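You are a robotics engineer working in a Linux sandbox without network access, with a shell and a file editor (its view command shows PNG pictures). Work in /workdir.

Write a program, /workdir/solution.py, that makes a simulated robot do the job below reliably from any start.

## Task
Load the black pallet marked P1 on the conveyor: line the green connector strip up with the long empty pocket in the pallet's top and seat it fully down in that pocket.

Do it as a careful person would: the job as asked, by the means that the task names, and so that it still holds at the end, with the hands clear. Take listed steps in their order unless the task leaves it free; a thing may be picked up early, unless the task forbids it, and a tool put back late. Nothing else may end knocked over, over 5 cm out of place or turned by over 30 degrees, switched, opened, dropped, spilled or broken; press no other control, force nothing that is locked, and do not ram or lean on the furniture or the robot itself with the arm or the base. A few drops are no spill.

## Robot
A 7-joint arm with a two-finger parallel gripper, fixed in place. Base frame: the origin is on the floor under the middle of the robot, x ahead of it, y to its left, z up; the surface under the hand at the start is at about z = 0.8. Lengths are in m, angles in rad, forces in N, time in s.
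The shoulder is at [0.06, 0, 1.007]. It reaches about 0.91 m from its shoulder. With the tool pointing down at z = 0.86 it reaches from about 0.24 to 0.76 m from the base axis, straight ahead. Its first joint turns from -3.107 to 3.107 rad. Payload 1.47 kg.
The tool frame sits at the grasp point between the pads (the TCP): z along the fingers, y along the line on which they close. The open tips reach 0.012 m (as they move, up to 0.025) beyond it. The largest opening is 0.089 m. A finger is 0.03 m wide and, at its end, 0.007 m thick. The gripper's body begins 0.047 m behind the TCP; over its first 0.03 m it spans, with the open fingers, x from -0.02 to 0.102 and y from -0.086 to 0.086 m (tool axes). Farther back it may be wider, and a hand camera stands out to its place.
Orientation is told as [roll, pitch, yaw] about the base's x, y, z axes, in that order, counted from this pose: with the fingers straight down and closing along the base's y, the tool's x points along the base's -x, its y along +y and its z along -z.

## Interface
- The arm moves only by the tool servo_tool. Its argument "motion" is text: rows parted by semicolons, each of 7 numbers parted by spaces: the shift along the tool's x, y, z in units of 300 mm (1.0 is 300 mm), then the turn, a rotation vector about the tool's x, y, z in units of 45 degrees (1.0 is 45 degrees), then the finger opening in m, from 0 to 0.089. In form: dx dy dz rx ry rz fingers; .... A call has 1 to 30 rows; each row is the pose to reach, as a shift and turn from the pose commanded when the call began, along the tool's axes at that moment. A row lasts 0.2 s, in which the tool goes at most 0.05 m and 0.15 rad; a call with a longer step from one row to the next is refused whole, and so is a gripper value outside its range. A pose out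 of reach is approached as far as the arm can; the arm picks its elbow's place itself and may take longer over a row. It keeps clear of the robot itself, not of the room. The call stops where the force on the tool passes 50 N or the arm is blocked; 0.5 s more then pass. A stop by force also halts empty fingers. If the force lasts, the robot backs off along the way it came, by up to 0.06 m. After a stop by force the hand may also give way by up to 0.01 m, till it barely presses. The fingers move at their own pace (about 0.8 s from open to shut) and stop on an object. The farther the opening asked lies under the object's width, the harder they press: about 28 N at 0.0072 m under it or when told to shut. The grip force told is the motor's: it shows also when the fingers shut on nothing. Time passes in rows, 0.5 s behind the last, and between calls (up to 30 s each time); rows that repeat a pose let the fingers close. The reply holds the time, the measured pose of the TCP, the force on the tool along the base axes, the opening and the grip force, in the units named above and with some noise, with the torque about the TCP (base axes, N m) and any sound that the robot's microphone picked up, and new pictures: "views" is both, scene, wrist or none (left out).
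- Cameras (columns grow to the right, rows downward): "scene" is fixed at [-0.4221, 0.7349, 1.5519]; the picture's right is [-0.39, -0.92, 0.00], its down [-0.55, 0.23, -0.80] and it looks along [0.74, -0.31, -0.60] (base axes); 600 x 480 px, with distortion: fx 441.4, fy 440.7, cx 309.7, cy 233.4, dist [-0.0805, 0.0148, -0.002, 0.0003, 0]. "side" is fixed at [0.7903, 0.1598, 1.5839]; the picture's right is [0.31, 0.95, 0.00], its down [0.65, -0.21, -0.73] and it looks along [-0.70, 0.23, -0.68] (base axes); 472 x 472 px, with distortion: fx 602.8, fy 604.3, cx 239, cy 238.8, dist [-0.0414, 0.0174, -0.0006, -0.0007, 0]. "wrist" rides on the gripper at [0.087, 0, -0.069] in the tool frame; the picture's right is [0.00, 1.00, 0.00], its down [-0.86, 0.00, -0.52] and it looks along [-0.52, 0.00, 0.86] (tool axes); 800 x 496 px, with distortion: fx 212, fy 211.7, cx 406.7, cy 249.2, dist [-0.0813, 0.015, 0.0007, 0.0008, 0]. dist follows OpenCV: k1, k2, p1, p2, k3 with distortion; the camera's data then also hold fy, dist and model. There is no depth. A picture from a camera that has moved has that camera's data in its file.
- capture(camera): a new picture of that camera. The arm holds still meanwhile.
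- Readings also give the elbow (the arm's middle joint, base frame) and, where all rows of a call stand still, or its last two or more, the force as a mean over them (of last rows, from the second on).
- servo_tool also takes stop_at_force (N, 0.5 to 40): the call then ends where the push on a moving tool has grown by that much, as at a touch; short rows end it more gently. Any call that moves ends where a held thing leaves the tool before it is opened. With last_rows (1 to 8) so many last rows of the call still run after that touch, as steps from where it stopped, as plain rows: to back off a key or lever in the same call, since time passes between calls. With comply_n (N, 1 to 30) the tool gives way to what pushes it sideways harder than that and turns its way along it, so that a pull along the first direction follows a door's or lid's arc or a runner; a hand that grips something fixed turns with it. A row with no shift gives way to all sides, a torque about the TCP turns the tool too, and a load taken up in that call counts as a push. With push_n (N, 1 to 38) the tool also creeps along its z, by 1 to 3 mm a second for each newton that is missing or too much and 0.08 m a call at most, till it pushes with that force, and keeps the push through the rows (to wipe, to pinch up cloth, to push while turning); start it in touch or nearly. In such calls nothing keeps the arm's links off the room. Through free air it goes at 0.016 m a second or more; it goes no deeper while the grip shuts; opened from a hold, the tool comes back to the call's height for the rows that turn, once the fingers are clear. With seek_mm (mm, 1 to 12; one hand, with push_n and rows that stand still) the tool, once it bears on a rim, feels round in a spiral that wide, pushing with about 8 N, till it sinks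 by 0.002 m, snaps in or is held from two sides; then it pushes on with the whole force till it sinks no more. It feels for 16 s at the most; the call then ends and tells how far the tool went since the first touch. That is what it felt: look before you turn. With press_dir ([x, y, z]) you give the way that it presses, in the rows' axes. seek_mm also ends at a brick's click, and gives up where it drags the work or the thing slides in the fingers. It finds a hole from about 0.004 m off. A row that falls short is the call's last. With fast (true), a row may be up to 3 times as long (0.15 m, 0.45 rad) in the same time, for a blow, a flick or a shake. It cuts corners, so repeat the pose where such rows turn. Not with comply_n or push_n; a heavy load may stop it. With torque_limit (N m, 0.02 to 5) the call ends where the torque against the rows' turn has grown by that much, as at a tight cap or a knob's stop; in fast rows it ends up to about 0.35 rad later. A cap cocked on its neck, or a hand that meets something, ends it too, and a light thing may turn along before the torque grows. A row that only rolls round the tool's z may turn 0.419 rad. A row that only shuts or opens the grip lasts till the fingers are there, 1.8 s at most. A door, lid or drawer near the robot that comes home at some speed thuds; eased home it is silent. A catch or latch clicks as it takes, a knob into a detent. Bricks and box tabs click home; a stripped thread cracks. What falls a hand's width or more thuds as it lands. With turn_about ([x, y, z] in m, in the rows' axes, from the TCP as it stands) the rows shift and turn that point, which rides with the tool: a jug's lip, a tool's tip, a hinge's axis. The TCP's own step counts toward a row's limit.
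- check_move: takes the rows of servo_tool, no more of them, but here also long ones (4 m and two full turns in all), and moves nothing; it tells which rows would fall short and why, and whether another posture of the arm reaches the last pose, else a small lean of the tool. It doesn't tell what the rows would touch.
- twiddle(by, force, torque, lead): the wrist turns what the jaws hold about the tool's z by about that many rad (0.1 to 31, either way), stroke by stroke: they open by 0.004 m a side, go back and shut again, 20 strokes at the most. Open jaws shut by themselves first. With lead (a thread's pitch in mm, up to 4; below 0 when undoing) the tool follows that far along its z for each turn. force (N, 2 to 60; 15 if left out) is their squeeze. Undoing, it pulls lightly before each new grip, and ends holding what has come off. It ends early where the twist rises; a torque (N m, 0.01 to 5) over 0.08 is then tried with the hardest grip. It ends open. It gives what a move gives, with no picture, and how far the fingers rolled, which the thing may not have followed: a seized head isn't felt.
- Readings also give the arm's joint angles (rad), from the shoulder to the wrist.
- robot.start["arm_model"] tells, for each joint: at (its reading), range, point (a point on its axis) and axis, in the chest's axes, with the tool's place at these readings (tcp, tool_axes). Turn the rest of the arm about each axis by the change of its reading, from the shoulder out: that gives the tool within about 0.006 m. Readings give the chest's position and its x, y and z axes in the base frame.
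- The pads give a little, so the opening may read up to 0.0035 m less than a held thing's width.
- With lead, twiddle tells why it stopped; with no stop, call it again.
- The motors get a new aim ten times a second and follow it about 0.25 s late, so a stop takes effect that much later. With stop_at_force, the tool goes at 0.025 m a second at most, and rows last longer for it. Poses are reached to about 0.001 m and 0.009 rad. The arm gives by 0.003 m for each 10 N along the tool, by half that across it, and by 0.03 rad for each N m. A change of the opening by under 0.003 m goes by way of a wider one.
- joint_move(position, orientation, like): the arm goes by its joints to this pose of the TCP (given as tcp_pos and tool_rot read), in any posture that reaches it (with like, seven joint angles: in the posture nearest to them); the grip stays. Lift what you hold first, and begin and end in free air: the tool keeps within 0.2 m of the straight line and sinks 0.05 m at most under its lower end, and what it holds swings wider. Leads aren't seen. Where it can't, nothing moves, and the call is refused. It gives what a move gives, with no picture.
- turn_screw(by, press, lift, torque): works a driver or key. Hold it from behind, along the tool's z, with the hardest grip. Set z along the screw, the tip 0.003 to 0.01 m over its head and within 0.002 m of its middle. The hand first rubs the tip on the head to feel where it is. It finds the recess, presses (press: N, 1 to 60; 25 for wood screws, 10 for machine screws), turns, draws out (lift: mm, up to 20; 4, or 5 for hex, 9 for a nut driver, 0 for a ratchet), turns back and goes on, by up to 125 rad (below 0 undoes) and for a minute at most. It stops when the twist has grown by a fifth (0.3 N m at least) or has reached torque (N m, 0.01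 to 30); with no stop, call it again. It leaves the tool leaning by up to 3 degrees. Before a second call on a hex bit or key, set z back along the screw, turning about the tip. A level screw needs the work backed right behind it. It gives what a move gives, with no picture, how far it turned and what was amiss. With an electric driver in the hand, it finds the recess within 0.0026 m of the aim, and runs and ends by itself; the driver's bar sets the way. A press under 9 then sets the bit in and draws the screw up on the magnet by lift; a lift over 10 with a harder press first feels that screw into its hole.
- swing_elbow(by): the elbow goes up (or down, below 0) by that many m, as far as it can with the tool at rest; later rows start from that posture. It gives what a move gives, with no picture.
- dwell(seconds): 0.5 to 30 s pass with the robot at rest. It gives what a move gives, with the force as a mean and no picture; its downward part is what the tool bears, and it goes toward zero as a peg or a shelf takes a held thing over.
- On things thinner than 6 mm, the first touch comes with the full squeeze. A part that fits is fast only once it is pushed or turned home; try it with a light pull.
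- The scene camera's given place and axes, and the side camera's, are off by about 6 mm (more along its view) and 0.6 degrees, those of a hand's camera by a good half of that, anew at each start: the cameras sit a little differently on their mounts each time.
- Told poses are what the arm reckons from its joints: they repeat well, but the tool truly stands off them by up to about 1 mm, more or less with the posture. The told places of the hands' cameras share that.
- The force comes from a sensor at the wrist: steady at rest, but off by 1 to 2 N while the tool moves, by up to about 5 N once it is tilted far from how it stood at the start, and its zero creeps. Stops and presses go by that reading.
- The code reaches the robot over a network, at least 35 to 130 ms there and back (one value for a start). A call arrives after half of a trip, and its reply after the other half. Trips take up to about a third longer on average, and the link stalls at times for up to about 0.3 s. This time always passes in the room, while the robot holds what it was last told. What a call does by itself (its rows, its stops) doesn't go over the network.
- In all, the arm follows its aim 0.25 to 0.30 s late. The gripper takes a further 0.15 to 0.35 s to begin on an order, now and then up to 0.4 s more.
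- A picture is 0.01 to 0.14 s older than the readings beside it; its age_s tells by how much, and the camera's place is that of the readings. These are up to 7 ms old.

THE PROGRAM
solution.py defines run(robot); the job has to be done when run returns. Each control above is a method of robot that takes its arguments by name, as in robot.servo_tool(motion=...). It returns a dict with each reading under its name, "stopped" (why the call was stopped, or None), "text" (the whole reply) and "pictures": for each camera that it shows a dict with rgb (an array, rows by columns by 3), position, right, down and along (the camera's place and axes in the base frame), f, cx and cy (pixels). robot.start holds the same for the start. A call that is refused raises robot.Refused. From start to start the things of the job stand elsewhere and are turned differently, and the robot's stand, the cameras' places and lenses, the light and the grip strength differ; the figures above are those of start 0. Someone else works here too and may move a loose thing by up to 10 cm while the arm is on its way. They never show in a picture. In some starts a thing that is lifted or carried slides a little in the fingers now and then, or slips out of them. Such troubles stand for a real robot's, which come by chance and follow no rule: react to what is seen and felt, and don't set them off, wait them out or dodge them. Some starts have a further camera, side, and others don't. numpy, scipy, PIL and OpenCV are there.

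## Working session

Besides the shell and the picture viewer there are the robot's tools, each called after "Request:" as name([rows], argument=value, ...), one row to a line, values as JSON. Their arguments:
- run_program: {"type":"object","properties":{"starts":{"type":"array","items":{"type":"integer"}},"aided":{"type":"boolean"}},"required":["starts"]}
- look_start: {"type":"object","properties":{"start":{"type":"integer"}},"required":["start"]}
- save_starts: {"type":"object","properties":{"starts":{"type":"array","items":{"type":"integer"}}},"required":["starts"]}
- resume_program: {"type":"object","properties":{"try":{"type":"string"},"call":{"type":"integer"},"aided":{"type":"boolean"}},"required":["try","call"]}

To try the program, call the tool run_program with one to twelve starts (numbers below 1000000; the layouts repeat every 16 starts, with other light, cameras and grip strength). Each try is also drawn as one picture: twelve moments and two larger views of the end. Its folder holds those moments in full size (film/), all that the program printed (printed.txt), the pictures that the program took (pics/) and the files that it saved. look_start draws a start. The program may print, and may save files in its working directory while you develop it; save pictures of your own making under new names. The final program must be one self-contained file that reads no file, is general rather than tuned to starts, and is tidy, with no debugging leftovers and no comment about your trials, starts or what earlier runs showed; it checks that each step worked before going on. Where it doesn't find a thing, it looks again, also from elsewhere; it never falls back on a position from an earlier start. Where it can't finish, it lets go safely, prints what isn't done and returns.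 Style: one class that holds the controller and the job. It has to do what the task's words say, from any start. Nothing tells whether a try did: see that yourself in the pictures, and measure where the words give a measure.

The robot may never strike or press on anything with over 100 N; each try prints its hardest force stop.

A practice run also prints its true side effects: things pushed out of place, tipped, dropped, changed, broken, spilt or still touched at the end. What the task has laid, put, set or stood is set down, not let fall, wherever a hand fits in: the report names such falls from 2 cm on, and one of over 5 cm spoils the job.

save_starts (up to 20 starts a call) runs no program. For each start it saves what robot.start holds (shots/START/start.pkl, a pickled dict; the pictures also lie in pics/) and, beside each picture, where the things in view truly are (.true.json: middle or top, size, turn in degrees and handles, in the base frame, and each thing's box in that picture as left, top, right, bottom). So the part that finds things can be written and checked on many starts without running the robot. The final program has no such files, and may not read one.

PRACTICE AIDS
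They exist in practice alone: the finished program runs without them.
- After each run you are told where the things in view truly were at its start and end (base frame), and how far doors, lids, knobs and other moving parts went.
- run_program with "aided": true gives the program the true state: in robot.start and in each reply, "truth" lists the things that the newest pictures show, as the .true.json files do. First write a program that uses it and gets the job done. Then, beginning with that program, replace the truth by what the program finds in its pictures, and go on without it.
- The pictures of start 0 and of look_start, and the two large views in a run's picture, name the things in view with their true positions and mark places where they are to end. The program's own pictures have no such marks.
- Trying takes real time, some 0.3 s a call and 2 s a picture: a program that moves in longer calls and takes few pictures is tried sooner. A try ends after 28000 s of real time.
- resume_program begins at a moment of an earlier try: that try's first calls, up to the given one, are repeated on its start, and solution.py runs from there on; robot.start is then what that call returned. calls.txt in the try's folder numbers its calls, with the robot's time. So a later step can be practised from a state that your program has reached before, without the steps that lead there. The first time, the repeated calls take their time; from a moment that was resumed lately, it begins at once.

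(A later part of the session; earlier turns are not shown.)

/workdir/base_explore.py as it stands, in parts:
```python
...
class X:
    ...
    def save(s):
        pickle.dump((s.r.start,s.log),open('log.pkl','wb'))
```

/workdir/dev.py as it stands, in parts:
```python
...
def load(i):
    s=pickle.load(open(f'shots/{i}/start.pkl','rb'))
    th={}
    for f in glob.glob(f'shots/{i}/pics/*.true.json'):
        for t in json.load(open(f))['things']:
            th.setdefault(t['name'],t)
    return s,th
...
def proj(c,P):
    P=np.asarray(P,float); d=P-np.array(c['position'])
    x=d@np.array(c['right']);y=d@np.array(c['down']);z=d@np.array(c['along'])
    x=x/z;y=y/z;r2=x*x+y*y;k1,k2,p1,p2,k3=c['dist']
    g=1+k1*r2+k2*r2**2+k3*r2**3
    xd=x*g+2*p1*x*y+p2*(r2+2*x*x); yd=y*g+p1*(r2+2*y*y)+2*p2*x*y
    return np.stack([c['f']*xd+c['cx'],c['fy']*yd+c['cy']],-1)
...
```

View /tmp/o.png

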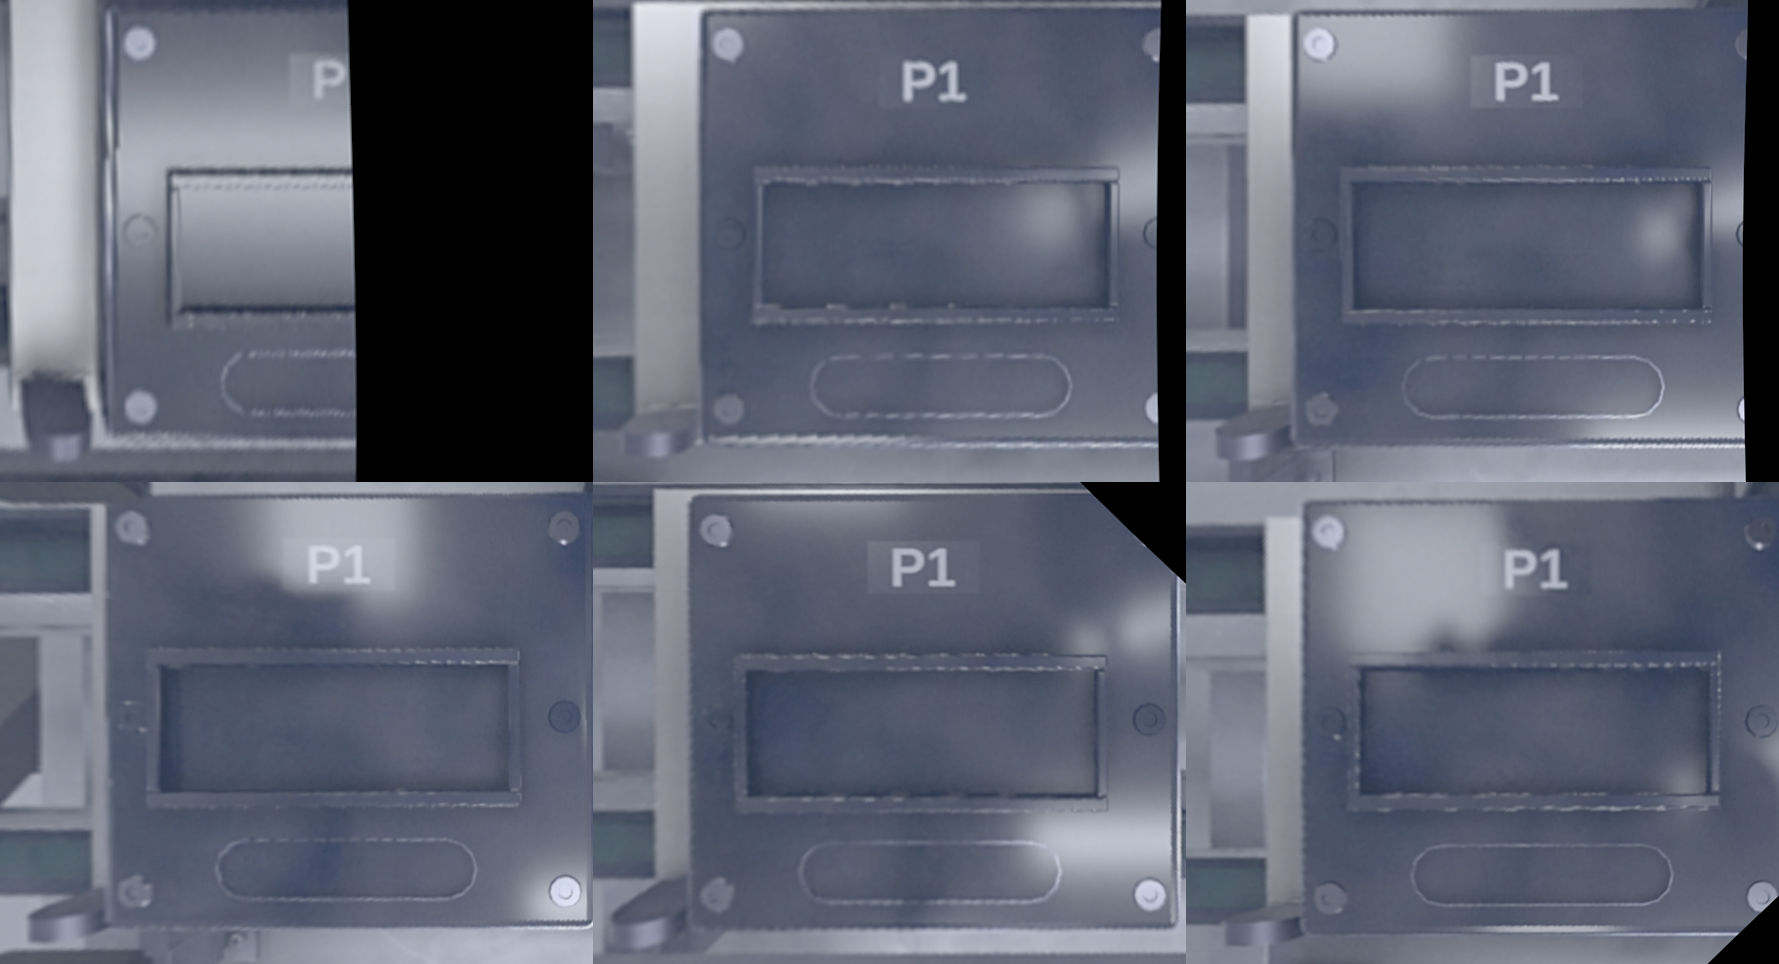

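View /tmp/b.png

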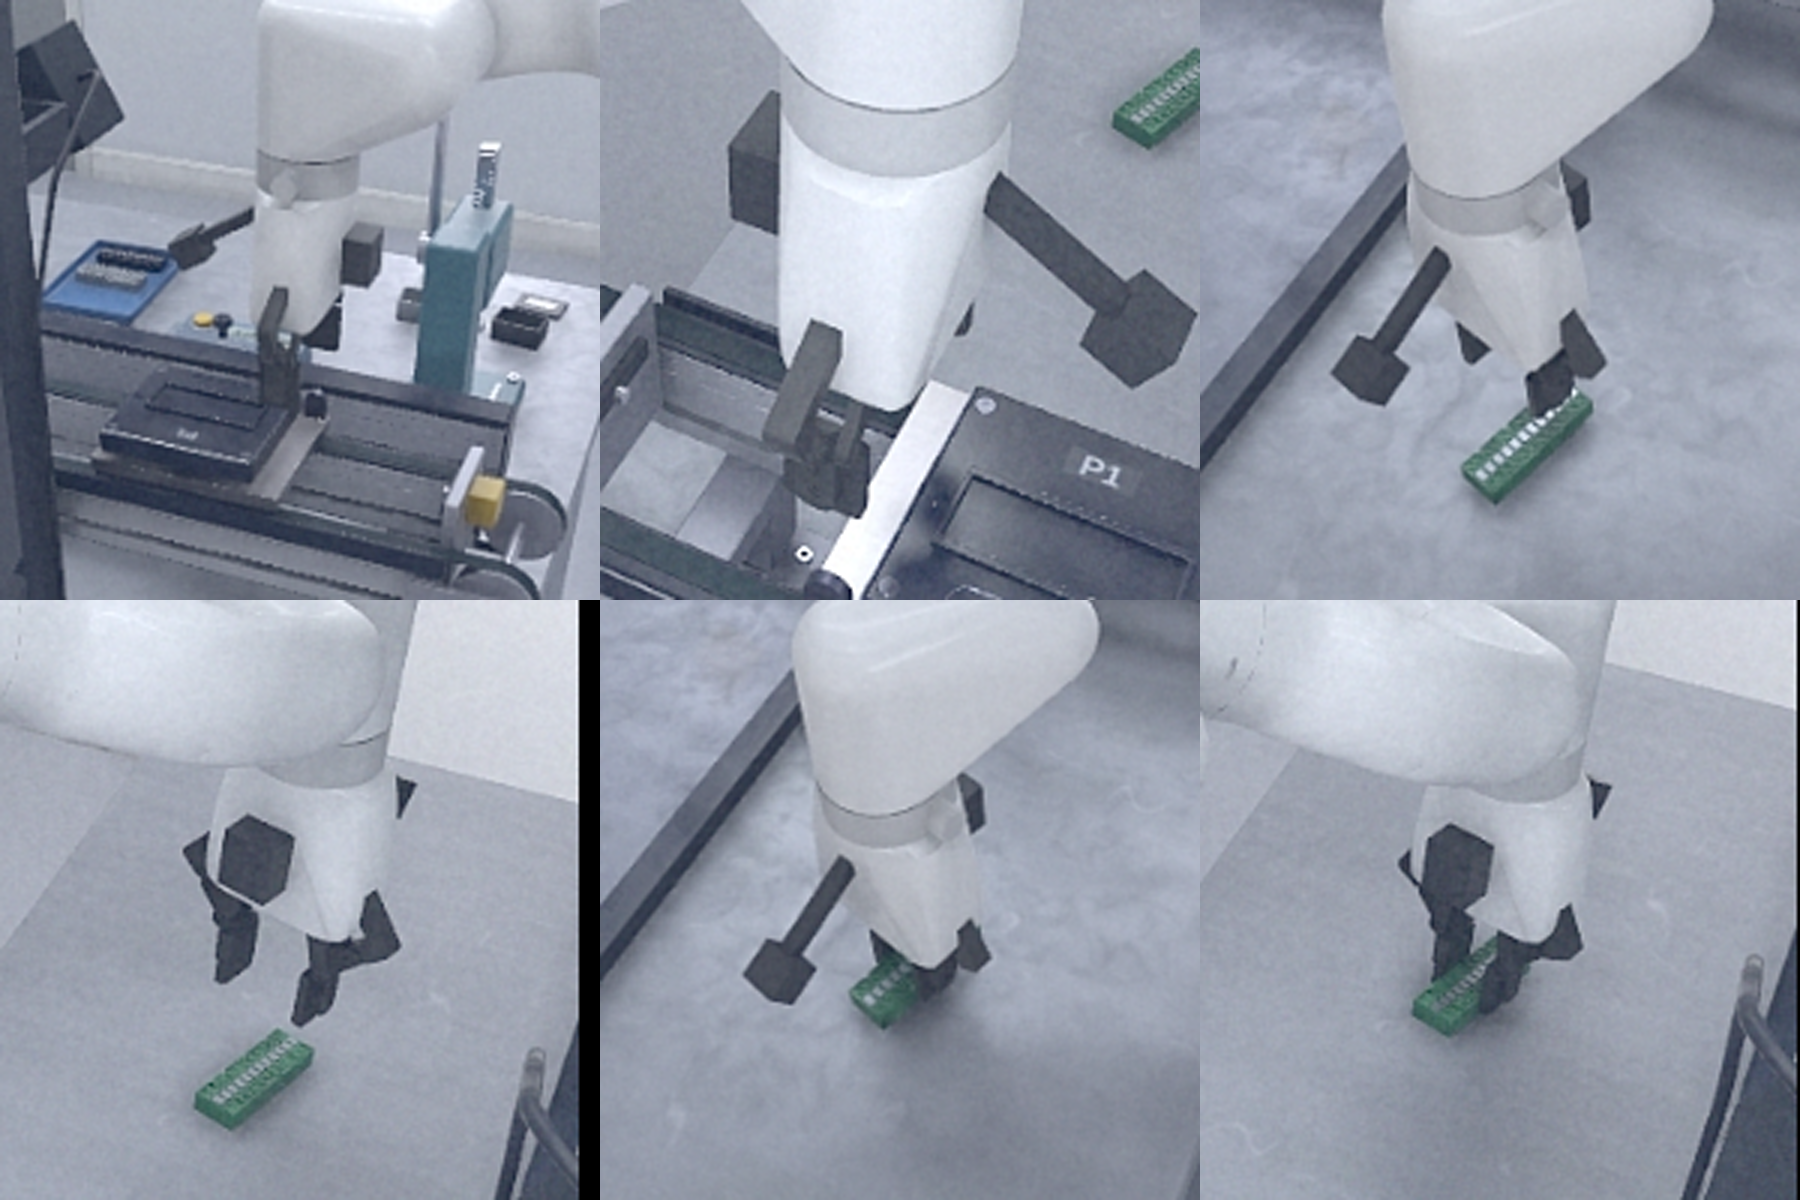

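```bash
cd /workdir; python3 -c "
from dev import *
from PIL import Image
from scipy.spatial.transform import Rotation as Rot
st,log=pickle.load(open('runs/003_start0/log.pkl','rb'))
R0=np.diag([-1.,1,-1])
ims=[]
def view(c,l,plane,off):
    p=np.array(l['tcp_pos']);R=Rot.from_euler('xyz',l['tool_rot']).as_matrix()@R0
    a=np.arange(-.12,.12,.0005);z=np.arange(-.26,.05,.0005)
    A,Z=np.meshgrid(a,z)
    P=np.stack([A*0+off,A,Z],-1) if plane=='yz' else np.stack([A,A*0+off,Z],-1)
    m=proj(c,p+P@R.T).astype(np.float32)
    im=cv2.remap(np.ascontiguousarray(c['rgb']),m[...,0],m[...,1],cv2.INTER_CUBIC)
    im=(255*(im/255.)**.6).astype(np.uint8)
    for k in range(0,480,40): cv2.line(im,(k,0),(k,620),(255,0,0) if k==240 else (255,255,0),1)
    for k in range(0,620,40): cv2.line(im,(0,k),(480,k),(255,0,0) if k==520 else (255,255,0),1)
    return im
for n,c,r,l in log:
    if c=='wrist' and n in('s1','s3','s5'): ims.append(view(r['pictures'][c],l,'yz',0.0075))
for i,c,pl in [(0,'side','yz'),(14,'scene','xz'),(2,'side','xz'),(3,'scene','yz'),(13,'side','xz')]:
    s,th=load(i);ims.append(view(s['pictures'][c],s,pl,0))
Image.fromarray(np.vstack([np.hstack(ims[:4]),np.hstack(ims[4:])])).save('/tmp/o.png')
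"
```

```text
(no output)
```

View /tmp/o.png

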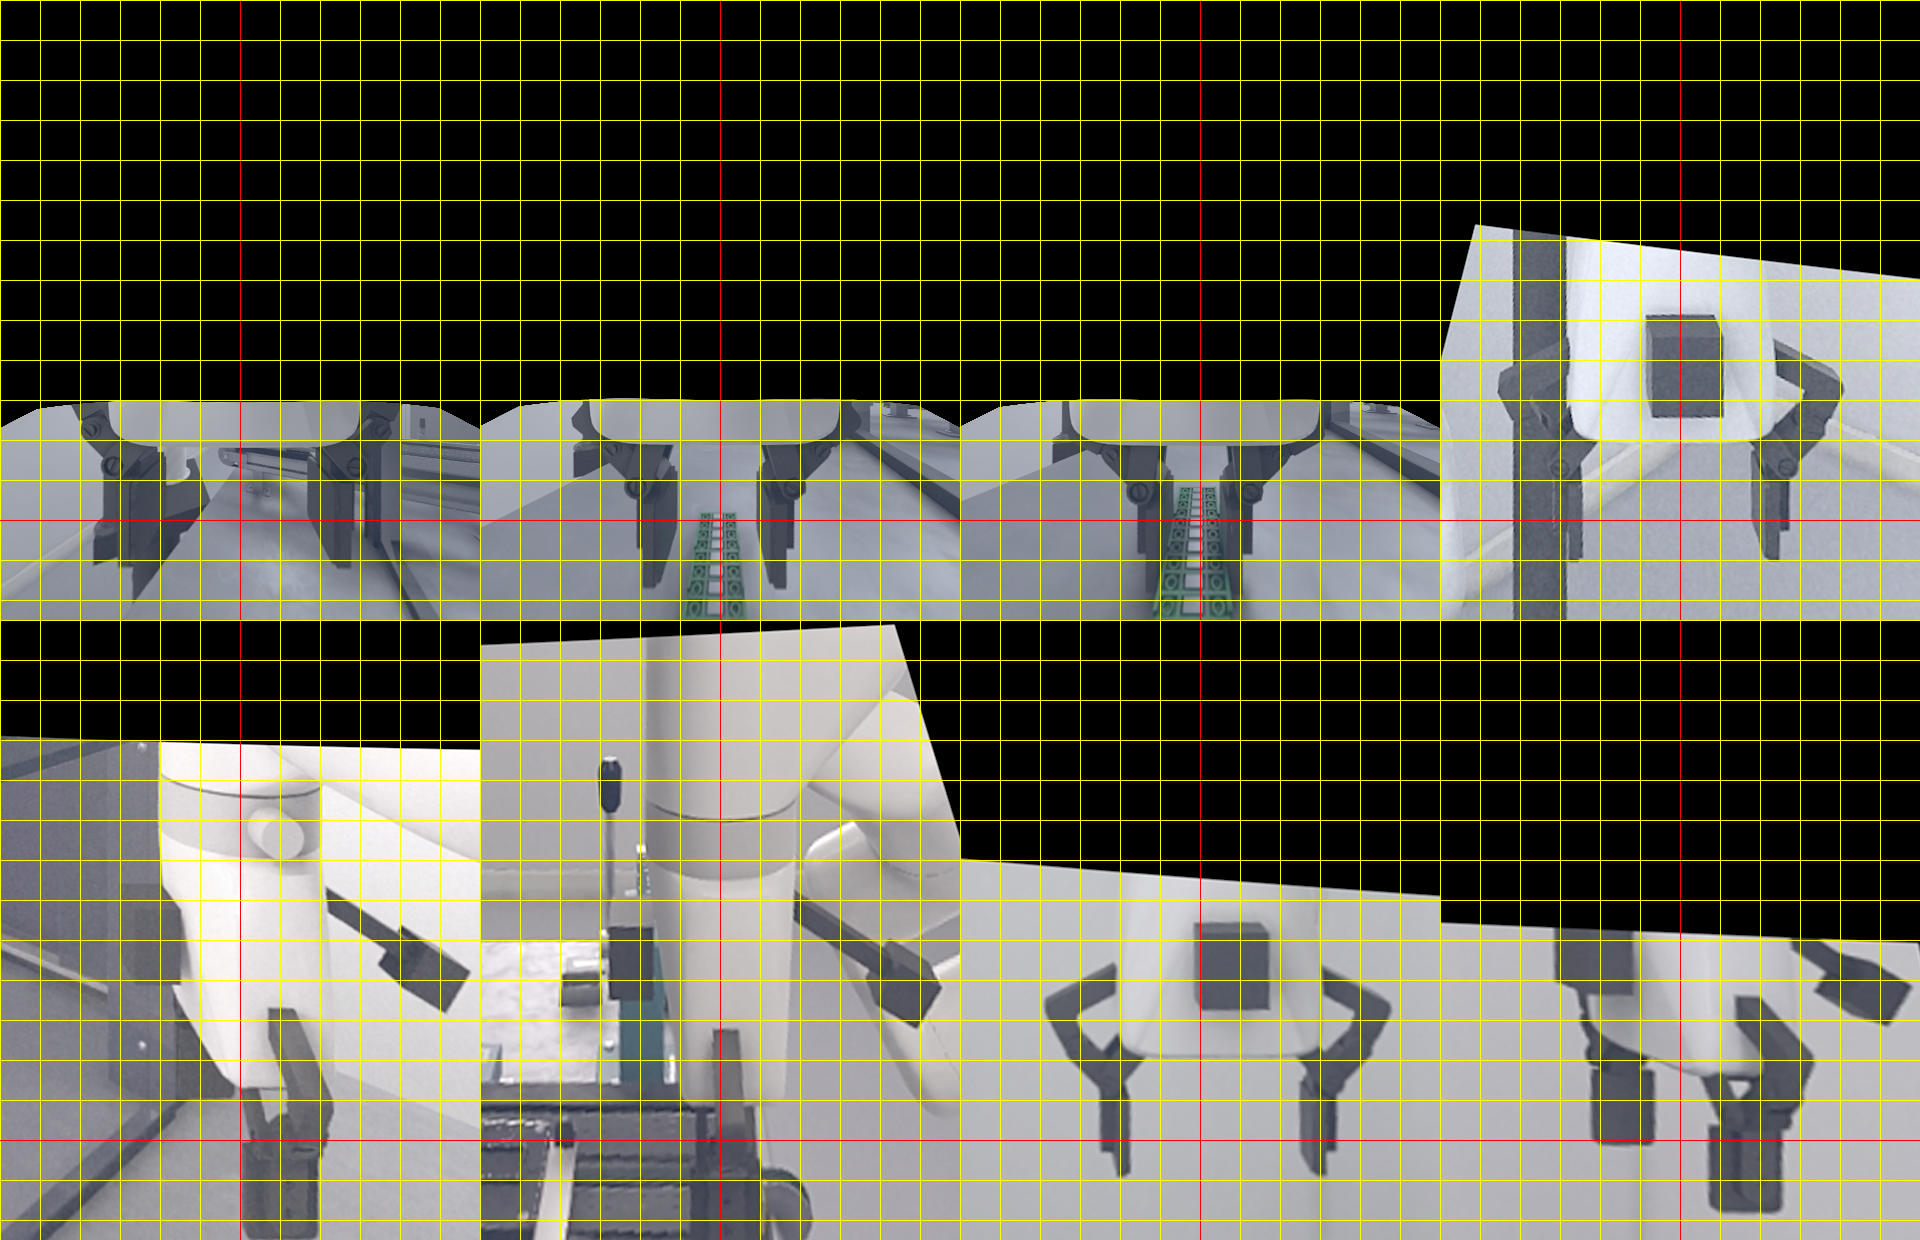

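```bash
cd /workdir; cat > collect.py <<'E'
import pickle, itertools
import numpy as np
from scipy.spatial.transform import Rotation as Rot

DOWN = np.diag([-1., 1., -1.])
SHOULDER = np.array([.06, 0, 1.007])
CELL = np.array([
    [.100, 1.5, .09, 1.5, .8, 2.2],
    [.078, .12, .06, .13, .8, 1.3],
    [.05, .12, .08, .17, 1.3, 1.7],
    [.082, .3, -.065, .1, 1.14, 1.31],
    [-.275, 1.5, -.085, .09, .8, .95],
    [-.25, -.2, -.05, .065, .8, .99],
    [-.24, 1.5, -.2, -.085, .8, .95],
    [-.2, -.08, -.41, -.23, .8, 1.1],
    [-.125, -.08, -.35, -.3, .8, 1.23]])

def wrap(a): return (a + np.pi) % (2 * np.pi) - np.pi
def turn(a): return Rot.from_euler('z', a).as_matrix()
def ori(h, pitch=0., roll=0.):
    return turn(h + np.pi) @ DOWN @ Rot.from_euler('YX', [pitch, roll]).as_matrix()
def heading(R):
    return np.arctan2(R[1, 0] - R[0, 1] * -1, R[0, 0] - R[1, 1])

def hand_points(w):
    tip = .012 + .0125 * np.sqrt(max(0, 1 - (w / .089) ** 2.6))
    kn = .054 + .37 * w
    pts = []
    for s in (-1, 1):
        for x in (-.015, .015):
            pts += [(x, s * (w / 2 + .007), tip), (x, s * (w / 2 + .015), tip - .015), (x, s * (w / 2 + .018), -.02)]
        for x in (-.008, .008):
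            pts += [(x, s * kn, -.042), (x, s * kn, -.065)]
        pts += [(x, s * .052, z) for x in (-.02, .02) for z in (-.047, -.1)]
        pts += [(-.058, s * .017, z) for z in (-.072, -.12)]
        pts += [(x, s * .015, z) for x, z in ((.072, -.075), (.098, -.06), (.112, -.083), (.085, -.1))]
        pts += [(x, s * .06, -.17) for x in (-.012, .012)]
    for z in (-.12, -.2, -.29):
        pts += [(.043 * np.cos(a), .043 * np.sin(a), z) for a in np.arange(8) * np.pi / 4]
    return np.array(pts)

class Job:
    def __init__(s, robot):
        s.r = robot; s.last = robot.start; s.open = .089; s.log = []
        s.cmd = None
    def pose(s):
        return np.array(s.last['tcp_pos']), Rot.from_euler('xyz', s.last['tool_rot']).as_matrix() @ DOWN
    def stretch(s, p, R):
        d = p - .247 * R[:, 2] - SHOULDER
        ax = d @ R[:, 2]
        return np.hypot(ax, np.linalg.norm(d - ax * R[:, 2]) - .076)
    def clearance(s, p, R, w):
        P = (p + hand_points(w) @ R.T - s.o) @ turn(s.a)
        gap = np.maximum(CELL[None, :, 0::2] - P[:, None], P[:, None] - CELL[None, :, 1::2])
        return (np.linalg.norm(np.maximum(gap, 0), axis=2) + np.minimum(gap.max(2), 0)).min()
    def line(s, A, B, step=.04, j7=None):
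        (p0, Ra), (p, Rb) = A, B
        h0, h = heading(Ra), heading(Rb)
        az0 = np.arctan2(p0[1], p0[0] - .06); az1 = np.arctan2(p[1], p[0] - .06)
        q0 = wrap(az0 - h0) if j7 is None else j7 + wrap(az0 - h0 - j7)
        dh = wrap(az1 - az0) - (wrap(az1 - h) - q0)
        t0 = Rot.from_matrix(ori(h0).T @ Ra).as_rotvec(); t1 = Rot.from_matrix(ori(h).T @ Rb).as_rotvec()
        n = int(max(np.linalg.norm(p - p0) / step, (abs(dh) + np.linalg.norm(t1 - t0)) / .13, 1) + .999)
        return [(p0 + (p - p0) * k / n, ori(h0 + dh * k / n) @ Rot.from_rotvec(t0 + (t1 - t0) * k / n).as_matrix()) for k in range(1, n + 1)]
    def go(s, *keys, w=None, step=.04, **kw):
        if w is not None: s.open = w
        ref = s.pose(); poses = []; A = ref
        for i, B in enumerate(keys):
            poses += s.line(A, B, step, s.last['joint angles'][6] if i == 0 else None); A = B
        cl = min(s.clearance(*x, s.open) for x in poses); st = max(s.stretch(*x) for x in poses)
        while poses:
            ch, poses = poses[:20], poses[20:]
            rows = [' '.join('%.5f' % v for v in [*(ref[1].T @ (a - ref[0]) / .3), *(Rot.from_matrix(ref[1].T @ b).as_rotvec() / (np.pi / 4)), s.open]) for a, b in ch]
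            s.last = s.r.servo_tool(motion=';'.join(rows), views='none', **kw)
            ref = ch[-1]
            if s.last['stopped']: print('STOP', s.last['stopped']); break
        pp, RR = s.pose()
        print('go', ((A[0] - s.o) @ turn(s.a)).round(4), 'err', ((pp - A[0]) * 1000).round(1), Rot.from_matrix(RR.T @ A[1]).as_rotvec().round(3), 'cl %.3f st %.3f' % (cl, st), 'j', s.last['joint angles'], 'F', s.last['force'], 'w', s.last['width'], s.last['grip_force'], 't', s.last['time_s'], 'elb', ((np.array(s.last['elbow']) - s.o) @ turn(s.a)).round(2))
    def grip(s, w):
        s.open = w
        s.last = s.r.servo_tool(motion=';'.join(['0 0 0 0 0 0 %.4f' % w] * 2), views='none')
        print('grip', w, s.last['width'], s.last['grip_force'], s.last['force'], s.last['time_s'])
    def snap(s, name, cams=('wrist',)):
        for c in cams:
            r = s.r.capture(camera=c)
            s.log.append((name, c, r, s.last))
            for t in r['truth']: s.T[t['name']] = t
        t = s.T['connector strip']; p, R = s.pose()
        print('  snap', name, t['centre'], t['yaw'], t['tilt'], t['foot_top_z'], 'in hand', ((t['centre'] - p) @ R).round(4))
    def C(s, u, v, z, h=0, pitch=0, roll=0):
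        return s.o + turn(s.a) @ [u, v, z], ori(s.a + h, pitch, roll)
    def plan_grasp(s, c, yaw):
        opts = []
        for flip, pitch, roll, off in itertools.product((0, np.pi), np.radians(np.arange(-40, 41, 5)), np.radians([0, -5, 5, -10, 10, -15, 15]), (0, -.01, .01)):
            h = yaw + flip
            q = abs(wrap(np.arctan2(c[1], c[0] - .06) - h))
            cost = abs(pitch) + 3 * abs(roll) + 20 * abs(off) + .05 * q + 5 * max(0, q - 2.4)
            opts.append((cost, h, pitch, roll, off))
        for cost, h, pitch, roll, off in sorted(opts):
            R = ori(h, pitch, roll)
            tip = np.array([c[0], c[1], .8 + .006 + .012 * abs(np.sin(pitch))]) + off * turn(h)[:, 0]
            p = tip - .0235 * R[:, 2]
            if s.stretch(p, R) > .63: continue
            if min(s.clearance(p - k * R[:, 2], R, .048) for k in (0, .03, .06)) < .008: continue
            if (p + hand_points(.048)[18:] @ R.T)[:, 2].min() < .801: continue
            print('grasp', np.degrees([wrap(h - s.a), pitch, roll]).round(), off)
            return p, R
    def run(s):
        s.T = {t['name']: t for t in s.r.start['truth']}
        s.a = np.radians(s.T['P1 pocket']['yaw']); s.o = np.array(s.T['P1 pocket']['top']); s.o[2] = 0
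        C = s.C
        s.go(C(-.22, .05, 1.2), C(-.07, 0, 1.1)); s.snap('p0')
        s.go(C(-.04, 0, 1.03)); s.snap('p1')
        s.go(C(-.03, -.035, 1.03, .8)); s.snap('p2')
        s.go(C(-.03, .035, 1.03, -.8)); s.snap('p3')
        s.go(C(-.03, 0, 1.02, 0, .45)); s.snap('p4')
        s.go(C(-.07, 0, 1.05), C(-.12, .22, 1.05), w=.048); s.snap('s0')
        for attempt in range(3):
            for k in range(3):
                S = s.T['connector strip']; c = np.array(S['centre'])
                p, R = s.plan_grasp(c, np.radians(S['yaw']))
                pre = p - .06 * R[:, 2]
                u, v, _ = (pre - s.o) @ turn(s.a)
                via = C(np.clip(u, -.2, -.1), np.clip(v, .24, .45), 1.0 if v < .25 else .93)[0]
                up = pre + [0, 0, .1 if v < .25 else .03]
                s.go((via, R), (up, R), (pre, R), w=.048); s.snap('s1')
                if np.linalg.norm(s.T['connector strip']['centre'] - c) > .003: continue
                s.go((p - .025 * R[:, 2], R)); s.snap('s2')
                if np.linalg.norm(s.T['connector strip']['centre'] - c) < .003: break
                s.go((pre, R), (up, R))
            s.go((p, R), step=.005, stop_at_force=6); s.snap('s3', ('wrist', 'scene'))
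            s.grip(0)
            s.go((p + [0, 0, .015], R), (pre, R), step=.02); s.snap('h0')
            pitch = np.arcsin(np.clip(-R[2, 0], -1, 1)) * -1
            pitch = Rot.from_matrix(ori(heading(R)).T @ R).as_rotvec()[1]
            keys = [(up, R)] if v < .25 else []
            s.go(*keys, C(-.08, .22, .99 if v < .25 else .9, 0, pitch), C(-.06, .2, 1.04, 0, pitch), C(-.05, 0, 1.04, 0, pitch))
            s.snap('h1')
            if s.last['width'] > .02: break
            print('LOST')
            s.go(C(-.12, .22, 1.05), w=.048); s.snap('lost', ('wrist', 'scene', 'side'))
        else: return
        for z, name in ((.9995, 'h2'), (.992, 'h3')):
            p, R = s.pose(); d = np.array(s.T['connector strip']['centre']) - p
            s.go((s.o + [0, 0, z] - d, ori(s.a, pitch)), step=.02); s.snap(name)
        p, R = s.pose(); d = np.array(s.T['connector strip']['centre']) - p
        s.go((s.o + [0, 0, .992] - d, ori(s.a, pitch)))
        s.go((s.o + [0, 0, .975] - d, ori(s.a, pitch)), step=.001, stop_at_force=4); s.snap('h4')
        s.grip(.042); p, R = s.pose(); s.snap('r0')
        s.go((p - .03 * R[:, 2], R), C(-.04, 0, 1.04)); s.snap('r1')
        s.go(C(-.03, .035, 1.04, -.8)); s.snap('r2')
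        s.go(C(-.15, 0, 1.1))

def run(robot):
    j = Job(robot)
    try: j.run()
    finally: pickle.dump((robot.start, j.log), open('log.pkl', 'wb'))
E
python3 -c "
from collect import *
for h in (0,1,2,-2.5):
  print(heading(ori(h)),heading(ori(h,.4,0)),heading(ori(h,.4,.2)))
print(ori(0,.4))
"; cp collect.py solution.py
```

```text
-1.2246467991473532e-16 -1.2246467991473535e-16 0.04067208224628272
1.0 1.0 1.0406720822462827
1.9999999999999998 1.9999999999999998 2.0406720822462825
-2.5 -2.5 -2.459327917753717
[[ 9.21060994e-01 -1.22464680e-16  3.89418342e-01]
 [-1.12797440e-16 -1.00000000e+00 -4.76899926e-17]
 [ 3.89418342e-01  0.00000000e+00 -9.21060994e-01]]
```

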